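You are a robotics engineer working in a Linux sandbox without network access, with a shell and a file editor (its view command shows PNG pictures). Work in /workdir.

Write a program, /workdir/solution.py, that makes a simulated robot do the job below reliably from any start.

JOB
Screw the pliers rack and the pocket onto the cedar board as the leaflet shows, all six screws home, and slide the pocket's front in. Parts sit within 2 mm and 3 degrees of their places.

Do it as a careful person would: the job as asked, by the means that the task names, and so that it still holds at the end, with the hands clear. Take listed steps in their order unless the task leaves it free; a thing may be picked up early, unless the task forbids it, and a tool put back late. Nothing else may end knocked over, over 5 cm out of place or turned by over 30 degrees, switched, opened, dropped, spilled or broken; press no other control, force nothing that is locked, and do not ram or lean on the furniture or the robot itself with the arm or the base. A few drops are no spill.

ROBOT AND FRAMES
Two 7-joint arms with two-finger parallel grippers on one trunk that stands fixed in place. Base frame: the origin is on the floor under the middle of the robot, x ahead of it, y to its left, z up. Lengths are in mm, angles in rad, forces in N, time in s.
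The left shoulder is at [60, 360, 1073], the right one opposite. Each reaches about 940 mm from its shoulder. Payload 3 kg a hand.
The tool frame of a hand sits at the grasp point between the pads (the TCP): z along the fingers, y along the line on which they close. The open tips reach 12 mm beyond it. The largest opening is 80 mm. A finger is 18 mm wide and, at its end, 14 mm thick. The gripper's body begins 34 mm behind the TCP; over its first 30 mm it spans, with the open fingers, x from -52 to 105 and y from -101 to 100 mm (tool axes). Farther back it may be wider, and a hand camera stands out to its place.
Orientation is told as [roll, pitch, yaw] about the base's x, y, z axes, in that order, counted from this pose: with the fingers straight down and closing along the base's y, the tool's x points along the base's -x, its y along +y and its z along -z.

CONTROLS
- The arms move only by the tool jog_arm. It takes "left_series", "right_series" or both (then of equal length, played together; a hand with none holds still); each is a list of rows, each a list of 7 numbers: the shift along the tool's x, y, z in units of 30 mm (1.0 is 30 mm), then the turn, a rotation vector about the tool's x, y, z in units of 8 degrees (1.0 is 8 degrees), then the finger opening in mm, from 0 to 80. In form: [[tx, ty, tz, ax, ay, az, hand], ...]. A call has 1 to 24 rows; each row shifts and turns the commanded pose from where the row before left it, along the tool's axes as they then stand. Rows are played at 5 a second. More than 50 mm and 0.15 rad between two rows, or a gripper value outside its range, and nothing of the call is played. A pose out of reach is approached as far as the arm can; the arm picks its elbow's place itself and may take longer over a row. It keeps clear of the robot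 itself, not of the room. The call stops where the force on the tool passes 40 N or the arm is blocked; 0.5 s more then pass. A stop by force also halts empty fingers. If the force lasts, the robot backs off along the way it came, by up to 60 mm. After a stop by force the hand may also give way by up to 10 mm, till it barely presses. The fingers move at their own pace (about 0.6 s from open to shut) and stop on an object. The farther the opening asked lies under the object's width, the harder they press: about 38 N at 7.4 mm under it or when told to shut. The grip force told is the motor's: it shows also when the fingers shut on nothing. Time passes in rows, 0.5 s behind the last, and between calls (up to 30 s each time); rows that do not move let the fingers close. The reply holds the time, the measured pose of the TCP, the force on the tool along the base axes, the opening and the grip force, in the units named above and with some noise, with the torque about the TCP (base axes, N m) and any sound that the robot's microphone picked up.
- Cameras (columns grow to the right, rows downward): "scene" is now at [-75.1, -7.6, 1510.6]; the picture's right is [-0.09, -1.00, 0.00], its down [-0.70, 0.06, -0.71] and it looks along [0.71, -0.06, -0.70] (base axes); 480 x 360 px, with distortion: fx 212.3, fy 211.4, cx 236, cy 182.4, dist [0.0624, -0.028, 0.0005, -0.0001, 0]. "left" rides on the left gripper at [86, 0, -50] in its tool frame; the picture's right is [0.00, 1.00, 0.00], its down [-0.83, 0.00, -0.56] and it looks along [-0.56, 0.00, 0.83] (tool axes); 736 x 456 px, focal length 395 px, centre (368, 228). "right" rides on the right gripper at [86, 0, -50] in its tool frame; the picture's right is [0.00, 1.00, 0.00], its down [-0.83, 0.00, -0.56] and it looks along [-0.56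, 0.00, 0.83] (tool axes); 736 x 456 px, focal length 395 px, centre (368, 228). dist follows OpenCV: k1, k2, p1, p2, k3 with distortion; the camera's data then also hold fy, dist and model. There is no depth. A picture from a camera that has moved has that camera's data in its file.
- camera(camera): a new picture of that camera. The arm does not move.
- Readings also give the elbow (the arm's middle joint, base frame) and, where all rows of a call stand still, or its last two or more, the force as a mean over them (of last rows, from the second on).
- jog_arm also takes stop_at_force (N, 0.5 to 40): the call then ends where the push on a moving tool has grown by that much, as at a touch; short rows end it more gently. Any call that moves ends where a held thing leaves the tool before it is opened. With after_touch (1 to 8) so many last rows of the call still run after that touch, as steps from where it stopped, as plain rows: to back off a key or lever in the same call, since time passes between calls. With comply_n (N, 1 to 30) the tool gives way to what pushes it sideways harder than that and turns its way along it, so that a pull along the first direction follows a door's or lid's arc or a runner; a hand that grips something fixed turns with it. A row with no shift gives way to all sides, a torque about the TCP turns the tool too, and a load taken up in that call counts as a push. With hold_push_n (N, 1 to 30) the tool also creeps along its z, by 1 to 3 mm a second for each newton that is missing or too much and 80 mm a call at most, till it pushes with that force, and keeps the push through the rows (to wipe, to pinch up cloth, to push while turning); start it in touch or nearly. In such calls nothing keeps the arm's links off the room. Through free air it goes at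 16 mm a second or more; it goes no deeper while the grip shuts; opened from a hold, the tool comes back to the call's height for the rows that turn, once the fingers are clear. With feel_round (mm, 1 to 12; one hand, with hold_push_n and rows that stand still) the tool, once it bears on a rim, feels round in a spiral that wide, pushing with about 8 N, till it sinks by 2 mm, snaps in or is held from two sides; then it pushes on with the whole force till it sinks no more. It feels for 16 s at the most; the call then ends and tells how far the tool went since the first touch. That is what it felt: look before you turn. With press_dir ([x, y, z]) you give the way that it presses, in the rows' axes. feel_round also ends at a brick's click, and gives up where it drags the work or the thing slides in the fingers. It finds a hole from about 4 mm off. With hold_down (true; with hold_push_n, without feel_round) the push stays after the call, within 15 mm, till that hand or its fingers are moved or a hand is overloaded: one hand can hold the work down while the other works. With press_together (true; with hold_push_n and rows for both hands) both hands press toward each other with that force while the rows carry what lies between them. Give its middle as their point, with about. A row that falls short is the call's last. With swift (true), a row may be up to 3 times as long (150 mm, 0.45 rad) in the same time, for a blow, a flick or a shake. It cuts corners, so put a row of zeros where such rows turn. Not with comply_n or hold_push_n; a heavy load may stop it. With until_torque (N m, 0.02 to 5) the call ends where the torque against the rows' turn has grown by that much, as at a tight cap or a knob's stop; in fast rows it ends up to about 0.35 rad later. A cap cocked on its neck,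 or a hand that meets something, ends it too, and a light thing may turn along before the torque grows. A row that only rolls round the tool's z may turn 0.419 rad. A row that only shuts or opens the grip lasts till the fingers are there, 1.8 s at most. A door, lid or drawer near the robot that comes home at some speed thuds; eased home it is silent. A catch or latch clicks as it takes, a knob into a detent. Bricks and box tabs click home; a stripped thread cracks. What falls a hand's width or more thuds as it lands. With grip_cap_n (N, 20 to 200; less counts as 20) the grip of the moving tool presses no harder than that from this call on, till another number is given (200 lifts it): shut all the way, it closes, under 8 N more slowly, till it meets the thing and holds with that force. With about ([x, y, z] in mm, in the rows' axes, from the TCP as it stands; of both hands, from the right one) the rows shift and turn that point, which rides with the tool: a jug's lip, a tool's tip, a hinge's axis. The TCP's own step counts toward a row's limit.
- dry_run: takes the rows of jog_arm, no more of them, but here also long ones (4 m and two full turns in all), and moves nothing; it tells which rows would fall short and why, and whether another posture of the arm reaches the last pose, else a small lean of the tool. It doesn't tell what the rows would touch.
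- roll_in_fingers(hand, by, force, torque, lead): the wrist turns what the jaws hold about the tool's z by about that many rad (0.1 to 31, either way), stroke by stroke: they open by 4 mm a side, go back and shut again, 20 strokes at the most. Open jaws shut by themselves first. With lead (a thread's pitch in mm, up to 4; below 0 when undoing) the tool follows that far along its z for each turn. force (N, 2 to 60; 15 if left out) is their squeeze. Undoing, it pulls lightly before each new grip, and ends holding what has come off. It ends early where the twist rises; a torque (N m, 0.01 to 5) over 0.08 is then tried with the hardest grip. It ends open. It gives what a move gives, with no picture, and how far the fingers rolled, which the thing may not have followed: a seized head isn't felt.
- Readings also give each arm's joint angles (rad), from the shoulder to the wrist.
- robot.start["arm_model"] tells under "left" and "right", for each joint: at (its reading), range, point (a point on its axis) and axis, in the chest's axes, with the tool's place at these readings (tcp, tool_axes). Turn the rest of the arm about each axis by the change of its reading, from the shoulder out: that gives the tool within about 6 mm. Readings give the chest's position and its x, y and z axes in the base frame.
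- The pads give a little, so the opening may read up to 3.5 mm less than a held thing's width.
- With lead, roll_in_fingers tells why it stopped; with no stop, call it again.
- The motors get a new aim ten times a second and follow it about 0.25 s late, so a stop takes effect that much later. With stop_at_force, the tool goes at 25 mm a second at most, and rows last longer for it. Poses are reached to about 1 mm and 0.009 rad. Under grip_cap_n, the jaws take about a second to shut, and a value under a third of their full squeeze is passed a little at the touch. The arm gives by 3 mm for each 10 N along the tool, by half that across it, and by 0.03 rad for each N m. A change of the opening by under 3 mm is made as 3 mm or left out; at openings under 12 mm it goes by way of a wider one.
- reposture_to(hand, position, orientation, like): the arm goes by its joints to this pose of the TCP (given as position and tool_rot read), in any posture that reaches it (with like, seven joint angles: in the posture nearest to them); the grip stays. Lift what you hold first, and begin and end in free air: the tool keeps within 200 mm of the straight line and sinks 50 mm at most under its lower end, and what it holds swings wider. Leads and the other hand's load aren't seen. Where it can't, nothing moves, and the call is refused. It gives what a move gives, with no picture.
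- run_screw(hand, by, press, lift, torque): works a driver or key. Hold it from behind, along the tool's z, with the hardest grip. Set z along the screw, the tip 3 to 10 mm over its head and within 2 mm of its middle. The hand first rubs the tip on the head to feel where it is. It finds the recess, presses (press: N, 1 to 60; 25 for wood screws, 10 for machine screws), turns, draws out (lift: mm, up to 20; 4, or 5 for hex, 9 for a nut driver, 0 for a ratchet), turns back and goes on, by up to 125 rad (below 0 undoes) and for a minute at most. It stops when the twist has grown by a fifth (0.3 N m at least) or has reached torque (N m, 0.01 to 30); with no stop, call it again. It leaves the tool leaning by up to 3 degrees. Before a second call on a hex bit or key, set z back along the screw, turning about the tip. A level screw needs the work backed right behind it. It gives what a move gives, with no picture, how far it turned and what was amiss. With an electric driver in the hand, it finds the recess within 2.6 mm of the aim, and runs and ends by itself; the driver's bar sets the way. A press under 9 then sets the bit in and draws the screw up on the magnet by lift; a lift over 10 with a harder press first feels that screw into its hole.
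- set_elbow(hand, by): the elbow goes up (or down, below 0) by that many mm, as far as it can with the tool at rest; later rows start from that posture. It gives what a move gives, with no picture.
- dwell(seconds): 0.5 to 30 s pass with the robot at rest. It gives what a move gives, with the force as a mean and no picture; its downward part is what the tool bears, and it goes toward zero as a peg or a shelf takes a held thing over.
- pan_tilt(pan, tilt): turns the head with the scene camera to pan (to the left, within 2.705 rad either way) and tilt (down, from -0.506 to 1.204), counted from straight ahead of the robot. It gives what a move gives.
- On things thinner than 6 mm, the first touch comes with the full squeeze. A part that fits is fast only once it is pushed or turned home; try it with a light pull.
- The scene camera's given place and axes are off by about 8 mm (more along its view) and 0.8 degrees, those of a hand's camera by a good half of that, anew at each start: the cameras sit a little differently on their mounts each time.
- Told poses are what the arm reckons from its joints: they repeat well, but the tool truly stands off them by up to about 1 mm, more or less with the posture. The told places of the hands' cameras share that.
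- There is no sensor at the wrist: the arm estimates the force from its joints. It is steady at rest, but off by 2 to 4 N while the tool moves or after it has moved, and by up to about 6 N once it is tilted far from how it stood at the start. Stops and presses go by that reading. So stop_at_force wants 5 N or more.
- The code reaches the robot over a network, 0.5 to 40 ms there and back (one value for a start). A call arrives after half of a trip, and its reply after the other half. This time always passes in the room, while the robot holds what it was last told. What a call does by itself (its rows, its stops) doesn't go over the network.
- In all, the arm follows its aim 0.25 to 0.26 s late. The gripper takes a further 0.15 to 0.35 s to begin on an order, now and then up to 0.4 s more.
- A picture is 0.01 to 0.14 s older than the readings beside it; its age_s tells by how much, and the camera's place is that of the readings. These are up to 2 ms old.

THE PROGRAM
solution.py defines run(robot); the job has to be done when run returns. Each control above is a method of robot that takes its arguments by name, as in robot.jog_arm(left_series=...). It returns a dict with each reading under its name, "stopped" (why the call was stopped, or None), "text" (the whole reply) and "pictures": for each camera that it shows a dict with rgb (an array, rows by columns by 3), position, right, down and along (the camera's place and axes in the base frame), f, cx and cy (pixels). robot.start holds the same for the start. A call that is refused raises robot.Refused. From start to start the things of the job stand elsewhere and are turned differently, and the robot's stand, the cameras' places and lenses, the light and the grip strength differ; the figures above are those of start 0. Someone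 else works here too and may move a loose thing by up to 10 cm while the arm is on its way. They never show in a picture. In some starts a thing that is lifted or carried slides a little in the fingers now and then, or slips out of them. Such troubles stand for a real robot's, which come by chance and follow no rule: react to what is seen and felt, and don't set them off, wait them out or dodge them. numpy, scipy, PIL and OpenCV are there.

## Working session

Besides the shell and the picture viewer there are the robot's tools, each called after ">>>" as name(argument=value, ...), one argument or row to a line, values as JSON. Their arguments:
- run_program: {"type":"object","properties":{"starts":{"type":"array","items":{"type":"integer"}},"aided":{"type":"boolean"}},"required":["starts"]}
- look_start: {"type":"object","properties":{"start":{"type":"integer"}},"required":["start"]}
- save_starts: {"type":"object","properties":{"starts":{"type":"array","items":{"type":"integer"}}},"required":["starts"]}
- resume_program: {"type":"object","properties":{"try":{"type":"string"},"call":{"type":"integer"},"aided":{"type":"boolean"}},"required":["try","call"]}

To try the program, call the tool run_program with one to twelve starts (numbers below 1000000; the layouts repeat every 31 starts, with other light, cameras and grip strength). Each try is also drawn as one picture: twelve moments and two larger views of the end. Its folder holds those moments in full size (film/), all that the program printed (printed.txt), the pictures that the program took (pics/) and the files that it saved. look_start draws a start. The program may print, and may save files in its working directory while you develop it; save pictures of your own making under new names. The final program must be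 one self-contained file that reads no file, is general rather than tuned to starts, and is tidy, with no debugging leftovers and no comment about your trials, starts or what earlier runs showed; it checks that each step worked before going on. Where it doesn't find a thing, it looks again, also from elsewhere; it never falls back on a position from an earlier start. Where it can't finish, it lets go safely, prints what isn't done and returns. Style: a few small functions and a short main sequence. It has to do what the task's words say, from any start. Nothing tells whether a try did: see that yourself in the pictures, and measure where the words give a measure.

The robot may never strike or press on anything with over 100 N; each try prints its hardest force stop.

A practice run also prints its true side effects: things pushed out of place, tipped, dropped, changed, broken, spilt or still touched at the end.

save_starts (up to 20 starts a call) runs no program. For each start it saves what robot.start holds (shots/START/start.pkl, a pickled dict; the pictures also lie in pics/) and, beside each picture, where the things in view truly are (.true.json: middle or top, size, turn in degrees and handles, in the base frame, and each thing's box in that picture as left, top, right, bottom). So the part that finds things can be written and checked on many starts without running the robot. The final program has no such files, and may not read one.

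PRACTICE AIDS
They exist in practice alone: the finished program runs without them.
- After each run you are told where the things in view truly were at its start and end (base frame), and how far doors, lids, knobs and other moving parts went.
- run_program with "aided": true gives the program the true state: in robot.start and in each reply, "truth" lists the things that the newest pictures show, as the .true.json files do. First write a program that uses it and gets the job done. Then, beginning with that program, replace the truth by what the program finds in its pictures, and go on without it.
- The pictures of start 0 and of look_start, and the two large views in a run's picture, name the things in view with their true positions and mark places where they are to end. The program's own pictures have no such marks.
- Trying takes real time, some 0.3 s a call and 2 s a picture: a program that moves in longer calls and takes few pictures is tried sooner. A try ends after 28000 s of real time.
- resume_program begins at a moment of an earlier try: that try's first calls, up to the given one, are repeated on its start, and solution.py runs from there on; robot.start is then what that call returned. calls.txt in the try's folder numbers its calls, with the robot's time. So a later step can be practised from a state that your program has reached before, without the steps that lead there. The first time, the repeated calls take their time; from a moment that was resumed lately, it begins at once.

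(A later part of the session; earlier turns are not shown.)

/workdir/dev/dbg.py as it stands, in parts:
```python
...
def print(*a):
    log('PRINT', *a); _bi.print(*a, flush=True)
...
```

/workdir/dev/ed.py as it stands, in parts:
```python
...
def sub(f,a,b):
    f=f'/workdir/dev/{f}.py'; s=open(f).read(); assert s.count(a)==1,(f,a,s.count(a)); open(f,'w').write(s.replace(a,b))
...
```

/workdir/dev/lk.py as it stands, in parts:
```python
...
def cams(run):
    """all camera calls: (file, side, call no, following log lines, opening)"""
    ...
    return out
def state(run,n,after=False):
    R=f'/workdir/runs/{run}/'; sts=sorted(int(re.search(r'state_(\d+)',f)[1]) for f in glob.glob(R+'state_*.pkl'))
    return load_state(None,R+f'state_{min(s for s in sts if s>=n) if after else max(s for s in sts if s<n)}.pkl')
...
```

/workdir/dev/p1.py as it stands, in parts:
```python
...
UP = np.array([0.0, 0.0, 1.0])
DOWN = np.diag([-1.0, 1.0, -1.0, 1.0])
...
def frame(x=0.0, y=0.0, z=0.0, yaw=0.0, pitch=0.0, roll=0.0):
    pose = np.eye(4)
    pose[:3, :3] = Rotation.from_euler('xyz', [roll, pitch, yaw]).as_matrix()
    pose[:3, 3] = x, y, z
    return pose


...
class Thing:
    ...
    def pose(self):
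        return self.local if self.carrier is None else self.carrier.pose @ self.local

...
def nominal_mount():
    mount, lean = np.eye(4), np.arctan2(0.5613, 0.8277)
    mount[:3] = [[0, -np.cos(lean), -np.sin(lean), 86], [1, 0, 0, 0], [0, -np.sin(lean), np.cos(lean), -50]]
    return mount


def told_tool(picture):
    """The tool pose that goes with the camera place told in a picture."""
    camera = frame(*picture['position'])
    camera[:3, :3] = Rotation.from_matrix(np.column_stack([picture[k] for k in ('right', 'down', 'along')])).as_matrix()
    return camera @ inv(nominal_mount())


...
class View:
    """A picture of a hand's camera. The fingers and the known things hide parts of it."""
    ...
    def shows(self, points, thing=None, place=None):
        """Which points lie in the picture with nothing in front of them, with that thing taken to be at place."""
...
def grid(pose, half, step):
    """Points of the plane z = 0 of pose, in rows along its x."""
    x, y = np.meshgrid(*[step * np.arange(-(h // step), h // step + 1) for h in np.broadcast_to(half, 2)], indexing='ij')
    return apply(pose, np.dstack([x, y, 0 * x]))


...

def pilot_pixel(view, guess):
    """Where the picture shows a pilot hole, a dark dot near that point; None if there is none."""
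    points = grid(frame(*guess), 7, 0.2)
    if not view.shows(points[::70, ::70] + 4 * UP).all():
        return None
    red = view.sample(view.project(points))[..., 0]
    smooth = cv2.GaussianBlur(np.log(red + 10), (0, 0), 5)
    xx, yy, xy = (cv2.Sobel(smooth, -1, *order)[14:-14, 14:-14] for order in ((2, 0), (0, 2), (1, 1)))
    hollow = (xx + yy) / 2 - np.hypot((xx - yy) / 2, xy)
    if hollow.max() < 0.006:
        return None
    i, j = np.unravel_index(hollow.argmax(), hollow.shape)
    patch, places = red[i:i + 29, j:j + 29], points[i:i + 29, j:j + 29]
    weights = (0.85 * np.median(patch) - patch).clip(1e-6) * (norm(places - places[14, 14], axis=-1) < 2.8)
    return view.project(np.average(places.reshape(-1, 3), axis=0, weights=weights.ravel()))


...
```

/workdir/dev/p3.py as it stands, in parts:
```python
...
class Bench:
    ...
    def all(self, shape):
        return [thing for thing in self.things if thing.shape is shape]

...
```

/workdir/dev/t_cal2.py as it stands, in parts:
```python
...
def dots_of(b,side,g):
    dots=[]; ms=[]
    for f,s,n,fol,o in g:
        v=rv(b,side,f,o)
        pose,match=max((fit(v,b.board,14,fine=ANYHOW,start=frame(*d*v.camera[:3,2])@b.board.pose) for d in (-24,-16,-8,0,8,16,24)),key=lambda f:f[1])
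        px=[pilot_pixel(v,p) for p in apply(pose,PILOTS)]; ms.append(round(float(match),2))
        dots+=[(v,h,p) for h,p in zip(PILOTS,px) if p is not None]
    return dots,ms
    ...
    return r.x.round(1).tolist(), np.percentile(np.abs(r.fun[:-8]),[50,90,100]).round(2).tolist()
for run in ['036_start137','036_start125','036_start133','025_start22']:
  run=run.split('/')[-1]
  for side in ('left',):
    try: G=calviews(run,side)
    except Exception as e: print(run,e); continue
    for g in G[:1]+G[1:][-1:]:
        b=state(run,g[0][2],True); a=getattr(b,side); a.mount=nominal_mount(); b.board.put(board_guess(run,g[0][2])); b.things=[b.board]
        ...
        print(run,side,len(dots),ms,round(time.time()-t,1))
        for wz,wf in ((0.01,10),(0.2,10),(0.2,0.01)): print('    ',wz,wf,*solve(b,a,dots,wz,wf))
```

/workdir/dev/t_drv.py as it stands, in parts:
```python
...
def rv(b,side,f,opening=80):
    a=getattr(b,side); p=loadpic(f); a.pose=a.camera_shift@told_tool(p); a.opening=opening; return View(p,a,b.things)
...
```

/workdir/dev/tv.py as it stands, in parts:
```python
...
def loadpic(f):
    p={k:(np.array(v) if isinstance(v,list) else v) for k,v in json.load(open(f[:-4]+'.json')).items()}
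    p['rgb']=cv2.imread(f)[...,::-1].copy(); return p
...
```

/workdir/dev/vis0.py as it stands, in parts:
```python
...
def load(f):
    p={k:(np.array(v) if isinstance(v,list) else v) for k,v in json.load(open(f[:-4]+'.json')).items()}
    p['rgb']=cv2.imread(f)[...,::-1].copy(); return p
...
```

```bash
cd /workdir/dev; cat ed.py; python3 - <<'E'
from ed import *
sub('p1','''def pilot_pixel(view, guess):
    """Where the picture shows a pilot hole, a dark dot near that point; None if there is none."""
    points = grid(frame(*guess), 7, 0.2)
    if not view.shows(points[::70, ::70] + 4 * UP).all():''','''def pilot_pixel(view, board, pose, hole):
    """Where the picture shows that pilot hole, a dark dot, of a board near that pose; None if it does not."""
    points = grid(pose @ frame(*hole), 7, 0.2)
    if not view.shows(points[::70, ::70] + 4 * UP, board, pose).all():''')
E
sed -i "s/px=\[pilot_pixel(v,p) for p in apply(pose,PILOTS)\]/px=[pilot_pixel(v,b.board,pose,p) for p in PILOTS]/" t_cal2.py t_cal.py;  python3 t_cal2.py
```

```text
import re
def sub(f,a,b):
    f=f'/workdir/dev/{f}.py'; s=open(f).read(); assert s.count(a)==1,(f,a,s.count(a)); open(f,'w').write(s.replace(a,b))
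def func(f,name,new):
    import ast
    f=f'/workdir/dev/{f}.py'; s=open(f).read(); n=[x for x in ast.walk(ast.parse(s)) if isinstance(x,ast.FunctionDef) and x.name==name]; assert len(n)==1,name
    L=s.split('\n'); L[n[0].lineno-1:n[0].end_lineno]=new.strip('\n').split('\n'); open(f,'w').write('\n'.join(L))
036_start137 left 20 [0.96, 0.98, 0.95, 0.85, 0.91] 2.3
     0.01 10 [-1.5, -0.3, -22.6, 0.7, 0.6, -0.2, -2.7, -3.9, 8.6, -1.8, -0.0] [0.09, 0.22, 0.3]
     0.2 10 [-0.0, -3.8, -19.2, 1.2, 0.1, 0.0, -3.6, -3.9, 3.5, -2.5, -0.0] [0.11, 0.35, 0.61]
     0.2 0.01 [-0.2, -3.7, -18.7, 1.1, 0.2, 0.1, -3.6, -3.9, 3.5, -2.4, -0.2] [0.12, 0.31, 0.61]
036_start125 left 20 [0.94, 0.97, 0.96, 0.9, 0.99] 2.1
     0.01 10 [-2.8, 1.5, -4.9, -0.3, 1.6, -0.3, -2.7, -5.2, -0.3, 0.6, 0.0] [0.07, 0.16, 0.21]
     0.2 10 [-2.8, 1.6, -4.9, -0.4, 1.6, -0.3, -2.7, -5.2, -0.2, 0.6, 0.0] [0.07, 0.15, 0.21]
     0.2 0.01 [-2.7, 1.5, -5.3, -0.3, 1.6, -0.4, -2.7, -5.2, -0.2, 0.6, 0.2] [0.07, 0.15, 0.21]
036_start133 left 18 [0.95, 0.96, 0.78, 0.88, 0.77] 2.3
     0.01 10 [1.2, -5.3, 7.8, 0.5, -0.7, -0.8, 8.4, 6.9, -0.6, -0.0, -0.0] [0.1, 0.22, 0.28]
     0.2 10 [1.2, -5.1, 7.7, 0.5, -0.7, -0.8, 8.4, 6.9, -0.4, 0.0, -0.0] [0.09, 0.21, 0.29]
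     0.2 0.01 [1.0, -4.9, 8.2, 0.4, -0.6, -0.7, 8.4, 6.9, -0.3, 0.1, -0.3] [0.09, 0.21, 0.31]
036_start133 left 19 [0.93, 0.95, 0.77, 0.9, 0.77] 2.2
     0.01 10 [1.2, -5.4, 8.2, 0.5, -0.7, -0.7, 0.2, -0.3, -1.1, 0.3, -0.0] [0.08, 0.24, 0.44]
     0.2 10 [1.2, -5.0, 7.9, 0.5, -0.7, -0.6, 0.2, -0.2, -0.8, 0.3, -0.0] [0.07, 0.23, 0.44]
     0.2 0.01 [1.1, -4.9, 8.4, 0.4, -0.6, -0.5, 0.2, -0.2, -0.7, 0.4, -0.2] [0.08, 0.24, 0.41]
025_start22 left 20 [0.92, 0.96, 0.95, 0.9, 0.95] 2.1
     0.01 10 [5.1, -0.7, -5.6, -0.4, -2.4, -0.4, -3.7, 0.3, -0.0, -1.1, -0.0] [0.05, 0.14, 0.24]
     0.2 10 [5.1, -0.7, -5.6, -0.4, -2.4, -0.4, -3.7, 0.3, -0.0, -1.1, -0.0] [0.05, 0.14, 0.24]
     0.2 0.01 [5.0, -0.6, -5.2, -0.4, -2.4, -0.4, -3.7, 0.3, 0.0, -1.1, -0.1] [0.04, 0.13, 0.24]
```

```bash
cd /workdir/dev; cat > t_told.py <<'E'
from lk import *
for run in sorted(glob.glob('/workdir/runs/036_*'))+sorted(glob.glob('/workdir/runs/025_*')):
    run=run.split('/')[-1]; L=open(f'/workdir/runs/{run}/trace.txt').read().split('\n'); last={}; at={}
    for l in L:
        m=re.match(r"  #(\d+) (\w+) (\{.*?\})",l)
        if not m: continue
        if m[2]=='camera': at[int(m[1])]=dict(last); continue
        sides=re.findall(r"'(left|right)'",m[3]); ps=re.findall(r'\| (\[.*?\]) (\[.*?\])',l)
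        for s,(p,r) in zip(sides,ps): r=eval(r); last[s]=frame(*eval(p),r[2],r[1],r[0])@DOWN
    for side in ('left','right'):
        A=[];y=[];rot=[]
        for f,s,n,fol,o in cams(run):
            if s!=side or side not in at[n]: continue
            p={k:np.array(v) for k,v in json.load(open(f[:-4]+'.json')).items()}; T=at[n][side]; C=T@nominal_mount()
            A.append(np.c_[np.eye(3),C[:3,:3]]); y.append(p['position']-C[:3,3]); rot.append(Rotation.from_matrix((inv(T)@told_tool(p))[:3,:3]).as_rotvec())
        A=np.vstack(A); y=np.concatenate(y); x=np.linalg.lstsq(A,y,rcond=None)[0]; x1=np.linalg.lstsq(A[:,:3],y,rcond=None)[0];x2=np.linalg.lstsq(A[:,3:],y,rcond=None)[0]
        print(run,side,len(rot),'base',x[:3].round(1),'cam',x[3:].round(1),'rms both/base/cam',np.round([np.std(A@x-y),np.std(A[:,:3]@x1-y),np.std(A[:,3:]@x2-y)],2),'rot',np.mean(rot,0).round(4),np.std(rot,0).round(4))
E
python3 t_told.py
```

```text
036_start125 left 62 base [-0.3  0.6 -0.3] cam [-0.   0.2 -0.6] rms both/base/cam [0.17 0.2  0.29] rot [-0.0001 -0.0022 -0.0005] [0.0008 0.0007 0.0006]
036_start125 right 51 base [-0.3 -0.2  0.8] cam [ 0.1 -0.  -0.5] rms both/base/cam [0.17 0.18 0.19] rot [ 0.0002 -0.0023 -0.0005] [0.0007 0.0006 0.0007]
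036_start126 left 38 base [ 0.1 -0.8 -0.2] cam [ 0.   0.1 -0.5] rms both/base/cam [0.18 0.2  0.35] rot [ 0.0002 -0.001  -0.    ] [0.0006 0.0006 0.0006]
036_start126 right 43 base [0.6 0.  0.7] cam [-0.1  0.2 -0.6] rms both/base/cam [0.18 0.2  0.23] rot [-0.0001 -0.0012  0.0002] [0.0008 0.0008 0.0006]
036_start133 left 63 base [ 0.2 -0.7 -0.2] cam [ 0.   0.2 -0.5] rms both/base/cam [0.17 0.18 0.3 ] rot [-0.0003 -0.0009 -0.0007] [0.0007 0.0005 0.0007]
036_start133 right 29 base [ 0.5 -0.1  1.2] cam [ 0.2 -0.2 -0.2] rms both/base/cam [0.16 0.17 0.22] rot [-0.0006 -0.0013 -0.0007] [0.0007 0.0006 0.0005]
036_start137 left 20 base [-0.6  0.8 -0.2] cam [-0.   0.2 10.5] rms both/base/cam [0.18 3.09 0.53] rot [ 0.0002 -0.001   0.0013] [0.0006 0.0006 0.0008]
036_start137 right 13 base [-0.4 -0.5  2. ] cam [ 0.1 -0.5  0.2] rms both/base/cam [0.19 0.2  0.25] rot [-0.0002 -0.0006  0.0013] [0.0009 0.0008 0.0008]
036_start146 left 47 base [-0.6  0.7  0.1] cam [ 0.  -0.1 -0.1] rms both/base/cam [0.14 0.15 0.35] rot [-0.0006 -0.0005  0.0003] [0.0009 0.0007 0.0006]
036_start146 right 45 base [-0.6 -0.3  1.1] cam [ 0.1  0.1 -0.4] rms both/base/cam [0.17 0.2  0.33] rot [-0.0008 -0.001   0.0005] [0.0006 0.0009 0.0005]
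025_start0 left 39 base [0.3 0.7 0.1] cam [ 0.  -0.  -0.2] rms both/base/cam [0.17 0.18 0.29] rot [-0.0005 -0.0005 -0.0005] [0.0009 0.0007 0.0006]
025_start0 right 34 base [-0.4  0.2  0.8] cam [ 0.1  0.2 -0.5] rms both/base/cam [0.17 0.19 0.21] rot [-0.0008 -0.0005 -0.0003] [0.0007 0.0006 0.0007]
025_start13 left 58 base [ 0.7  0.4 -0.3] cam [ 0.   0.1 -0.6] rms both/base/cam [0.16 0.18 0.27] rot [-0.0012 -0.002  -0.0004] [0.0008 0.0009 0.0006]
025_start13 right 36 base [-0.3  0.4  0.9] cam [ 0.1  0.1 -0.4] rms both/base/cam [0.16 0.17 0.21] rot [-0.0009 -0.0025 -0.0005] [0.0006 0.0006 0.0006]
025_start22 left 23 base [ 0.7  0.5 -0.5] cam [-0.   0.2 -0.8] rms both/base/cam [0.13 0.15 0.23] rot [-0.     -0.001   0.0001] [0.0006 0.0005 0.0004]
025_start22 right 23 base [-0.5  0.4  0.8] cam [ 0.1  0.3 -0.4] rms both/base/cam [0.15 0.17 0.23] rot [ 0.     -0.0012  0.0002] [0.0004 0.0006 0.0006]
025_start5 left 52 base [-0.3  0.8 -0.3] cam [ 0.   0.  -0.5] rms both/base/cam [0.15 0.18 0.27] rot [-0.0005 -0.0007 -0.0004] [0.0008 0.0007 0.0006]
025_start5 right 39 base [-0.8 -0.1  1.2] cam [-0.1  0.1 -0.3] rms both/base/cam [0.16 0.16 0.24] rot [-0.0007 -0.001  -0.0003] [0.0006 0.0006 0.0006]
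```

```bash
cd /workdir/dev; python3 - <<'E'
import re
s=open('lk.py').read()
s=s.replace("def state(",'''_at={}
def tool_at(run,n,side):
    if run not in _at:
        last={}; at={}
        for l in open(f'/workdir/runs/{run}/trace.txt').read().split('\\n'):
            m=re.match(r"  #(\\d+) (\\w+) (\\{.*?\\})",l)
            if not m: continue
            sides=re.findall(r"'(left|right)'",m[3]); ps=re.findall(r'\\| (\\[.*?\\]) (\\[.*?\\])',l)
            for s,(p,r) in zip(sides,ps): r=eval(r); last[s]=frame(*eval(p),r[2],r[1],r[0])@DOWN
            at[int(m[1])]=dict(last)
        _at[run]=at
    return _at[run][n][side]
def view_of(b,run,c):
    f,s,n,fol,o=c; a=getattr(b,s); a.pose=tool_at(run,n,s); a.opening=o; return View(loadpic(f),a,b.things)
def state(''')
open('lk.py','w').write(s)
s=open('t_cal2.py').read()
s=s.replace("v=rv(b,side,f,o)","v=view_of(b,run,(f,s,n,fol,o))").replace("['036_start137','036_start125','036_start133','025_start22']","['036_start137','036_start125','036_start133','036_start126','025_start22']").replace("('left',)","('left','right')").replace("((0.01,10),(0.2,10),(0.2,0.01))","((0.2,10),)").replace("G[:1]+G[1:][-1:]","G[:1]")
open('t_cal2.py','w').write(s)
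s=open('t_told.py').read()
s=s.replace("np.std(rot,0).round(4))","np.abs(A@x-y).max().round(2),np.abs(rot-np.mean(rot,0)).max().round(4))")
open('t_told.py','w').write(s)
E
python3 t_cal2.py; python3 t_told.py | awk '{print $1,$2,$(NF-1),$NF}'
```

```text
036_start137 left 20 [0.95, 0.98, 0.95, 0.85, 0.79] 2.3
     0.2 10 [-0.4, -0.3, -11.4, 1.0, -0.0, -0.2, -3.0, 2.1, -0.5, -2.1, -0.0] [0.1, 0.22, 0.36]
036_start137 right 20 [0.93, 0.79, 0.96, 0.96, 0.95] 2.1
     0.2 10 [2.8, 0.1, -0.6, 1.2, 0.1, -0.9, -4.1, 2.0, 0.6, -1.9, 0.0] [0.09, 0.17, 0.3]
036_start125 left 20 [0.94, 0.97, 0.96, 0.9, 0.98] 2.1
     0.2 10 [-3.7, 1.2, -5.1, -1.5, 2.2, -0.6, -2.6, -5.7, -0.2, 1.8, 0.0] [0.07, 0.18, 0.41]
036_start125 right 17 [0.9, 0.8, 0.86, 0.81, 0.98] 2.0
     0.2 10 [2.0, -4.6, -0.7, -0.9, -0.1, -0.3, -2.7, -6.9, -0.8, 0.9, -0.0] [0.08, 0.21, 0.35]
036_start133 left 18 [0.94, 0.95, 0.78, 0.88, 0.77] 2.3
     0.2 10 [1.1, -5.6, 7.5, 0.7, -0.6, -1.2, 8.4, 6.6, -0.4, -0.3, -0.0] [0.11, 0.27, 0.3]
036_start133 right 20 [0.94, 0.88, 0.96, 0.95, 0.88] 2.3
     0.2 10 [-3.4, -1.3, -1.9, 1.3, -1.5, -2.4, 6.4, 7.1, -0.2, -1.3, 0.0] [0.07, 0.22, 0.39]
036_start126 left 19 [0.77, 0.97, 0.93, 0.91, 0.75] 2.2
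     0.2 10 [6.2, -1.1, 14.0, -1.0, -1.3, -1.0, -1.6, -3.7, -0.4, 1.4, 0.0] [0.05, 0.14, 0.19]
036_start126 right 20 [0.92, 0.94, 0.96, 0.97, 0.98] 2.2
     0.2 10 [-0.0, -0.5, -0.7, -1.6, 0.9, 0.5, -2.0, -4.4, -1.4, 2.0, -0.0] [0.06, 0.12, 0.21]
025_start22 left 20 [0.92, 0.96, 0.95, 0.9, 0.83] 2.3
     0.2 10 [5.4, -1.6, -5.3, 0.3, -3.0, -0.8, -3.4, -0.2, -0.5, -1.9, 0.0] [0.06, 0.29, 0.42]
025_start22 right 20 [0.92, 0.87, 0.97, 0.9, 0.95] 2.0
     0.2 10 [0.2, -5.8, -0.8, 0.8, 0.9, -1.8, -2.2, -0.9, -0.4, -0.9, 0.0] [0.08, 0.19, 0.46]
036_start125 left 0.61 0.0023
036_start125 right 0.47 0.0016
036_start126 left 0.45 0.0016
036_start126 right 0.52 0.0022
036_start133 left 0.49 0.0017
036_start133 right 0.49 0.0016
036_start137 left 0.44 0.0014
036_start137 right 0.44 0.0016
036_start146 left 0.37 0.0025
036_start146 right 0.52 0.0019
025_start0 left 0.41 0.002
025_start0 right 0.49 0.0018
025_start13 left 0.41 0.0023
025_start13 right 0.42 0.0016
025_start22 left 0.45 0.0012
025_start22 right 0.34 0.0015
025_start5 left 0.5 0.002
025_start5 right 0.61 0.0015
```

```bash
cd /workdir/dev; cat > t_told2.py <<'E'
from lk import *
for s in range(34):
    d=pickle.load(open(f'/workdir/shots/{s}/start.pkl','rb')); out=[]
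    for side in ('left','right'):
        r=d[side+'_tool_rot']; T=frame(*d[side+'_position'],r[2],r[1],r[0])@DOWN; C=T@nominal_mount(); p=d['pictures'][side]
        out.append((C[:3,:3].T@(np.array(p['position'])-C[:3,3])).round(1).tolist())
    print(s,*out,d['pictures']['left']['f'],d['chest position'] if 'chest position' in d else '')
E
python3 t_told2.py
```

```text
0 [0.7, 0.1, -0.2] [0.7, 0.1, -1.6] 394.9 [-0.1, 0.3, 1073.1]
1 [-0.7, 0.3, -0.5] [0.1, 1.0, -1.0] 394.9 [0.1, 0.1, 1073.0]
2 [0.1, 0.7, 0.1] [0.8, 0.9, 0.4] 394.9 [-0.2, 0.2, 1072.9]
3 [-0.2, 0.7, 0.4] [0.5, 0.9, -0.9] 394.9 [0.2, -0.0, 1073.2]
4 [-0.4, 0.6, 0.2] [0.4, 1.1, -1.2] 394.9 [0.3, 0.1, 1073.0]
5 [0.9, -0.2, -0.5] [-0.3, 0.0, -1.8] 394.9 [-0.2, 0.1, 1072.9]
6 [0.3, 0.7, 0.1] [0.7, 0.7, -1.2] 394.9 [0.1, 0.1, 1073.1]
7 [0.5, 0.6, -0.1] [0.5, 0.6, -1.6] 394.9 [0.0, 0.0, 1073.0]
8 [0.6, 0.4, -0.1] [0.6, 0.5, -1.6] 394.9 [0.1, 0.1, 1072.9]
9 [0.4, 0.8, 0.1] [1.0, 0.5, -1.7] 394.9 [0.1, 0.1, 1073.1]
10 [0.6, 0.3, -0.4] [0.0, 0.3, -1.3] 394.9 [0.1, 0.1, 1072.9]
11 [-0.3, -0.8, -0.6] [-0.3, 0.9, -1.1] 394.9 [0.0, -0.0, 1073.1]
12 [-0.8, 0.1, -0.0] [0.4, 1.0, -1.0] 394.9 [0.0, -0.1, 1073.1]
13 [0.4, 0.4, 0.1] [0.3, 0.1, -1.2] 394.9 [0.0, 0.1, 1072.9]
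14 [0.6, -1.7, -0.7] [-0.4, 0.3, -2.1] 394.9 [-0.1, -0.1, 1073.0]
15 [0.6, -0.2, -0.6] [-0.1, 0.0, -1.7] 394.9 [-0.1, -0.1, 1072.9]
16 [-1.0, -0.0, -0.6] [-0.5, 0.4, -0.8] 394.9 [0.0, 0.1, 1072.9]
17 [0.4, -0.7, -0.5] [-0.7, 0.3, -1.5] 394.9 [-0.1, 0.1, 1073.0]
18 [1.0, 0.0, -0.4] [0.1, 0.3, -1.3] 394.9 [-0.0, 0.0, 1073.0]
19 [0.4, -0.7, -0.9] [-0.7, 0.2, -1.8] 394.9 [0.1, -0.0, 1072.8]
20 [0.8, 0.2, 0.0] [0.2, -0.1, -2.0] 394.9 [-0.0, -0.0, 1073.2]
21 [-0.4, -0.2, -0.5] [-0.4, 0.8, -0.9] 394.9 [0.1, -0.1, 1072.9]
22 [0.3, 0.4, 0.1] [0.7, 0.5, -1.3] 394.9 [0.2, 0.2, 1072.9]
23 [0.1, -0.8, -0.6] [-0.5, 0.0, -1.3] 394.9 [0.1, 0.1, 1073.1]
24 [0.7, -0.4, -0.5] [-0.1, -0.1, -1.3] 394.9 [0.0, -0.0, 1073.0]
25 [-0.2, -1.0, -0.7] [-0.4, 0.8, -1.4] 394.9 [0.1, -0.2, 1073.1]
26 [0.0, 0.6, 0.3] [0.6, 0.6, -1.4] 394.9 [0.1, 0.0, 1073.1]
27 [0.0, -1.0, -0.8] [-0.9, 0.8, -1.4] 394.9 [0.2, -0.1, 1073.0]
28 [0.8, -0.3, -0.3] [0.1, 0.1, -1.5] 394.9 [-0.0, 0.1, 1072.9]
29 [0.7, -0.2, -0.3] [-0.1, 0.5, -1.4] 394.9 [-0.0, 0.1, 1073.0]
30 [-0.3, 0.4, 0.0] [0.5, 0.5, -1.0] 394.9 [0.1, 0.1, 1073.0]
31 [0.8, -0.0, -0.5] [-0.3, 0.2, -1.6] 394.9 [-0.1, -0.2, 1072.9]
32 [-0.9, -0.3, -0.3] [0.1, 1.4, -0.8] 394.9 [0.1, 0.3, 1072.9]
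33 [0.5, 0.0, -0.4] [0.0, -0.1, -1.3] 394.9 [-0.1, 0.0, 1073.0]
```

```bash
cd /workdir/dev; python3 - <<'E'
s=open('lk.py').read()
s=s.replace("a.pose=tool_at(run,n,s); a.opening=o; return View(loadpic(f),a,b.things)","p=loadpic(f); a.pose=tool_at(run,n,s).copy(); a.pose[:3,:3]=told_tool(p)[:3,:3]; a.opening=o; return View(p,a,b.things)")
open('lk.py','w').write(s)
E
python3 t_cal2.py
```

```text
036_start137 left 20 [0.96, 0.98, 0.95, 0.85, 0.79] 2.2
     0.2 10 [-1.0, 0.6, -12.2, 0.7, 0.3, -0.1, -2.7, 2.2, 0.7, -1.9, -0.0] [0.05, 0.16, 0.35]
036_start137 right 20 [0.93, 0.79, 0.96, 0.95, 0.95] 2.2
     0.2 10 [2.4, 0.4, -0.3, 0.8, 0.5, -0.3, -4.2, 1.6, 0.2, -1.5, 0.0] [0.05, 0.12, 0.18]
036_start125 left 20 [0.94, 0.97, 0.96, 0.9, 0.98] 2.2
     0.2 10 [-3.1, 1.5, -5.3, -0.4, 1.7, -0.2, -2.6, -5.8, -0.2, 0.6, 0.0] [0.06, 0.19, 0.28]
036_start125 right 17 [0.9, 0.8, 0.92, 0.81, 0.98] 2.1
     0.2 10 [2.1, -4.1, -0.4, -0.9, -0.1, 0.4, -2.7, -6.7, -1.3, 1.1, -0.0] [0.06, 0.27, 0.32]
036_start133 left 18 [0.94, 0.96, 0.78, 0.88, 0.77] 2.3
     0.2 10 [1.0, -4.5, 6.9, 0.5, -0.6, -0.7, 8.4, 6.8, 0.2, 0.0, -0.0] [0.08, 0.22, 0.26]
036_start133 right 20 [0.94, 0.89, 0.97, 0.95, 0.98] 2.1
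     0.2 10 [-3.7, -1.3, -1.9, 0.8, -1.4, -2.2, 6.4, 7.1, -0.3, -0.7, 0.0] [0.05, 0.21, 0.33]
036_start126 left 18 [0.77, 0.97, 0.93, 0.74, 0.73] 2.1
     0.2 10 [6.0, -1.0, 13.3, -0.7, -1.0, -1.1, -1.9, -3.8, 0.2, 1.2, 0.0] [0.05, 0.16, 0.27]
036_start126 right 20 [0.93, 0.94, 0.96, 0.97, 0.98] 2.1
     0.2 10 [0.5, -0.1, -1.6, -1.2, 0.6, 0.6, -2.0, -4.4, -0.5, 1.6, -0.0] [0.04, 0.09, 0.14]
025_start22 left 20 [0.92, 0.96, 0.95, 0.9, 0.83] 2.2
     0.2 10 [5.2, -0.9, -6.1, 0.1, -2.7, -0.6, -3.4, -0.1, 0.5, -1.7, -0.0] [0.04, 0.19, 0.29]
025_start22 right 20 [0.92, 0.87, 0.97, 0.95, 0.96] 2.0
     0.2 10 [0.6, -5.3, -0.5, 1.2, 0.7, -1.2, -2.3, -0.6, -0.7, -1.5, 0.0] [0.08, 0.19, 0.36]
```

```bash
cd /workdir; python3 - <<'E'
import glob,numpy as np
for f in sorted(glob.glob('runs/036*/trace.txt'))+sorted(glob.glob('runs/025*/trace.txt')):
    v=np.array([[a-0.3*b for a,b in eval(l[6:])] for l in open(f) if l.startswith('heads ')])
    if len(v): print(f,len(v),'present min',v[v>0.1].min().round(2),'absent max',v[v<=0.1].max().round(2),(v>0.1).sum(1))
E
grep -h "screwed\|rests" runs/036_start1{26,33,46}/trace.txt | head -70 | tr '\n' ';'
```

```text
runs/036_start125/trace.txt 17 present min 0.76 absent max -0.2 [6 5 5 4 4 4 3 3 2 2 1 1 0 0 0 0 0]
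runs/036_start126/trace.txt 11 present min 0.79 absent max -0.22 [6 5 5 4 4 3 3 3 3 3 3]
runs/036_start133/trace.txt 7 present min 0.78 absent max -0.21 [6 5 5 4 4 4 3]
runs/036_start146/trace.txt 12 present min 0.29 absent max 0.02 [6 5 5 4 4 3 3 2 2 1 1 0]
   rests [-0.3 -0.1  7.6];screwed [0.82];   rests [-0.3 -0.1  7.6];screwed [1.16];   rests [ 0.2 -0.1 12.3];screwed [-0.05];   rests [ 0.8  0.2 -1. ];screwed [0.6];   rests [-1.7 -0.5 -0.2];screwed [0.23];   rests [ 0.5 -0.2 -2.3];screwed [0.22];   rests [ 0.6 -0.1 -1. ];screwed [-0.73];   rests [-0.4 -0.5 -0.6];screwed [-0.32];   rests [0.3 0.1 5.4];screwed [-1.06];   rests [-0.8  0.6  5.7];screwed [-1.01];   rests [-0.6  0.7 11.3];screwed [-1.37];screwed [1.02];   rests [-0.4  0.   7.7];screwed [1.06];   rests [-0.1  0.6 13. ];screwed [0.52];   rests [-0.6  0.4 27.3];   rests [-0.3  0.1 15.7];screwed [0.18];   rests [-0.3 -0.3  7.5];screwed [0.96];   rests [-0.9 -0.3 27.7];   rests [ 0.  -0.4 27.6];   rests [-1.5 -0.6  8. ];screwed [1.1];
```

```bash
cd /workdir; for r in 036_start125 036_start133 025_start13; do echo == $r; n=$(grep -n "slipped out" runs/$r/trace.txt | head -1 | cut -d: -f1); sed -n "$((n-9)),$((n))p" runs/$r/trace.txt | sed 's/left joints allow.*\]\( \|$\)//; s/ T\[[^]]*\]//; s/ J\[[^]]*\]//' | cut -c1-260; done
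```

```text
== 036_start125
== 036_start133
== 025_start13
confirm board [662.4, 4.8, 741.9, -89.11] [1.12 0.   0.93 0.83]
confirm tool block [905.2, -460.4, 740.0, -94.57] [1.17 0.   0.96 0.87]
confirm screw stand [578.5, -358.4, 740.0, -72.49] [0.53 0.   1.   0.76]
confirm pocket front [848.0, 262.1, 740.0, -30.6] [1.02 0.   0.96 0.95]
confirm grooved block [760.0, 440.1, 740.0, -179.6] [0.48 0.   0.96 0.95]
  #454 jog_arm {'right': 11} t=666.0 | [559.1, -451.0, 1079.2] [0.002, 0.0, 0.002] F[-1.8, 1.1, -1.2] o41.9 g31.6 right joints allow a turn about the tool's z of: [2.269, -3.491] stops so far: 1, the hardest at 40 N
put down grooved block [580.0, 240.0, 740.0, -0.06, 0.0, 0.0]
  #455 jog_arm {'left': 10} t=668.6 | [578.7, 238.7, 797.4] [0.002, 0.019, 0.002] F[-0.5, -0.2, 1.1] o0.0 g25.4 stops so far: 1, the hardest at 40 N
  #456 camera {'camera': 'left'} t=None
PRINT Trying to get ready: the grooved block has slipped out of the fingers.sed: invalid option -- '9'
Usage: sed [OPTION]... {script-only-if-no-other-script} [input-file]...

  -n, --quiet, --silent
                 suppress automatic printing of pattern space
      --debug
                 annotate program execution
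  -e script, --expression=script
                 add the script to the commands to be executed
  -f script-file, --file=script-file
                 add the contents of script-file to the commands to be executed
  --follow-symlinks
                 follow symlinks when processing in place
  -i[SUFFIX], --in-place[=SUFFIX]
                 edit files in place (makes backup if SUFFIX supplied)
  -l N, --line-length=N
                 specify the desired line-wrap length for the 'l' command
  --posix
                 disable all GNU extensions.
  -E, -r, --regexp-extended
                 use extended regular expressions in the script
                 (for portability use POSIX -E).
  -s, --separate
                 consider files as separate rather than as a single,
                 continuous long stream.
      --sandbox
                 operate in sandbox mode (disable e/r/w commands).
  -u, --unbuffered
                 load minimal amounts of data from the input files and flush
                 the output buffers more often
  -z, --null-data
                 separate lines by NUL characters
      --help     display this help and exit
      --version  output version information and exit

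If no -e, --expression, -f, or --file option is given, then the first
non-option argument is taken as the sed script to interpret.  All
remaining arguments are names of input files; if no input files are
specified, then the standard input is read.

GNU sed home page: <https://www.gnu.org/software/sed/>.
General help using GNU software: <https://www.gnu.org/gethelp/>.
sed: invalid option -- '9'
Usage: sed [OPTION]... {script-only-if-no-other-script} [input-file]...

  -n, --quiet, --silent
                 suppress automatic printing of pattern space
      --debug
                 annotate program execution
  -e script, --expression=script
                 add the script to the commands to be executed
  -f script-file, --file=script-file
                 add the contents of script-file to the commands to be executed
  --follow-symlinks
                 follow symlinks when processing in place
  -i[SUFFIX], --in-place[=SUFFIX]
                 edit files in place (makes backup if SUFFIX supplied)
  -l N, --line-length=N
                 specify the desired line-wrap length for the 'l' command
  --posix
                 disable all GNU extensions.
  -E, -r, --regexp-extended
                 use extended regular expressions in the script
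                 (for portability use POSIX -E).
  -s, --separate
                 consider files as separate rather than as a single,
                 continuous long stream.
      --sandbox
                 operate in sandbox mode (disable e/r/w commands).
  -u, --unbuffered
                 load minimal amounts of data from the input files and flush
                 the output buffers more often
  -z, --null-data
                 separate lines by NUL characters
      --help     display this help and exit
      --version  output version information and exit

If no -e, --expression, -f, or --file option is given, then the first
non-option argument is taken as the sed script to interpret.  All
remaining arguments are names of input files; if no input files are
specified, then the standard input is read.

GNU sed home page: <https://www.gnu.org/software/sed/>.
General help using GNU software: <https://www.gnu.org/gethelp/>.
```

```bash
cd /workdir; cat > dev/slips.py <<'E'
import re,glob,sys
# calls in which a held thing left the fingers (opening falls to ~0 with grip shut)
for f in sorted(glob.glob('/workdir/runs/%s*/trace.txt'%(sys.argv[1] if len(sys.argv)>1 else ''))):
    prev={}; L=open(f).read().split('\n'); held=None
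    for i,l in enumerate(L):
        m=re.match(r"  #(\d+) (\w+) (\{.*?\}) t=(\S+)",l)
        if not m or m[2]=='camera': continue
        sides=re.findall(r"'(left|right)'",m[3]); ps=re.findall(r'\| (\[.*?\]) (\[.*?\]) F(\[.*?\]) T\[.*?\] o([\d.]+) g([\d.]+)',l)
        for s,(p,r,F,o,g) in zip(sides,ps):
            o,g=float(o),float(g)
            if s in prev and prev[s][0]>7 and prev[s][1]>15 and o<prev[s][0]-5 and g>5:
                print(f.split('/')[-2],'#'+m[1],m[3],s,'w',prev[s][0],'->',o,'from',prev[s][2],'to',p,r,'dt',round(float(m[4])-prev[s][3],1),'held since',round(float(m[4])-prev[s][4],1),re.findall(r'(?:stopped|sound|heard)[^\[]*',l))
            since=prev[s][4] if s in prev and prev[s][1]>15 and prev[s][0]>7 else float(m[4])
            prev[s]=(o,g,p,float(m[4]),since)
E
python3 dev/slips.py; ls runs | tr '\n' ' '
```

```text
036_start125 #407 {'left': 14} left w 25.3 -> 0.0 from [753.9, 274.7, 797.4] to [738.6, 206.2, 849.7] [0.003, 0.002, 0.55] dt 1.3 held since 3.1 ['heard: thud stopped in row 4 (left hand): the held thing left the tool; the commanded pose is now the measured one']
036_start133 #114 {'left': 6} left w 23.4 -> 0.0 from [651.4, -31.5, 755.9] to [651.7, -30.7, 794.9] [-0.003, -0.005, -1.605] dt 1.6 held since 1.6 ['stopped in row 6 (left hand): the held thing left the tool; the commanded pose is now the measured one']
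002_start1 004_start0 005_start0 006_start21 007_start21 008_start21 009_start21 010_start21 011_start21 012_start4 013_start17 013_start22 013_start25 013_start6 014_start25 015_start25 016_start26 017_start26 018_start26 019_start26 020_start26 021_start26 022_start26 023_start26 024_start26 025_start0 025_start13 025_start22 025_start5 026_start5 027_start0 028_start0 028_start22 028_start5 029_start22 030_start22 031_start22 032_start0 033_start5 034_start13 035_start13 036_start125 036_start126 036_start133 036_start137 036_start146 
```

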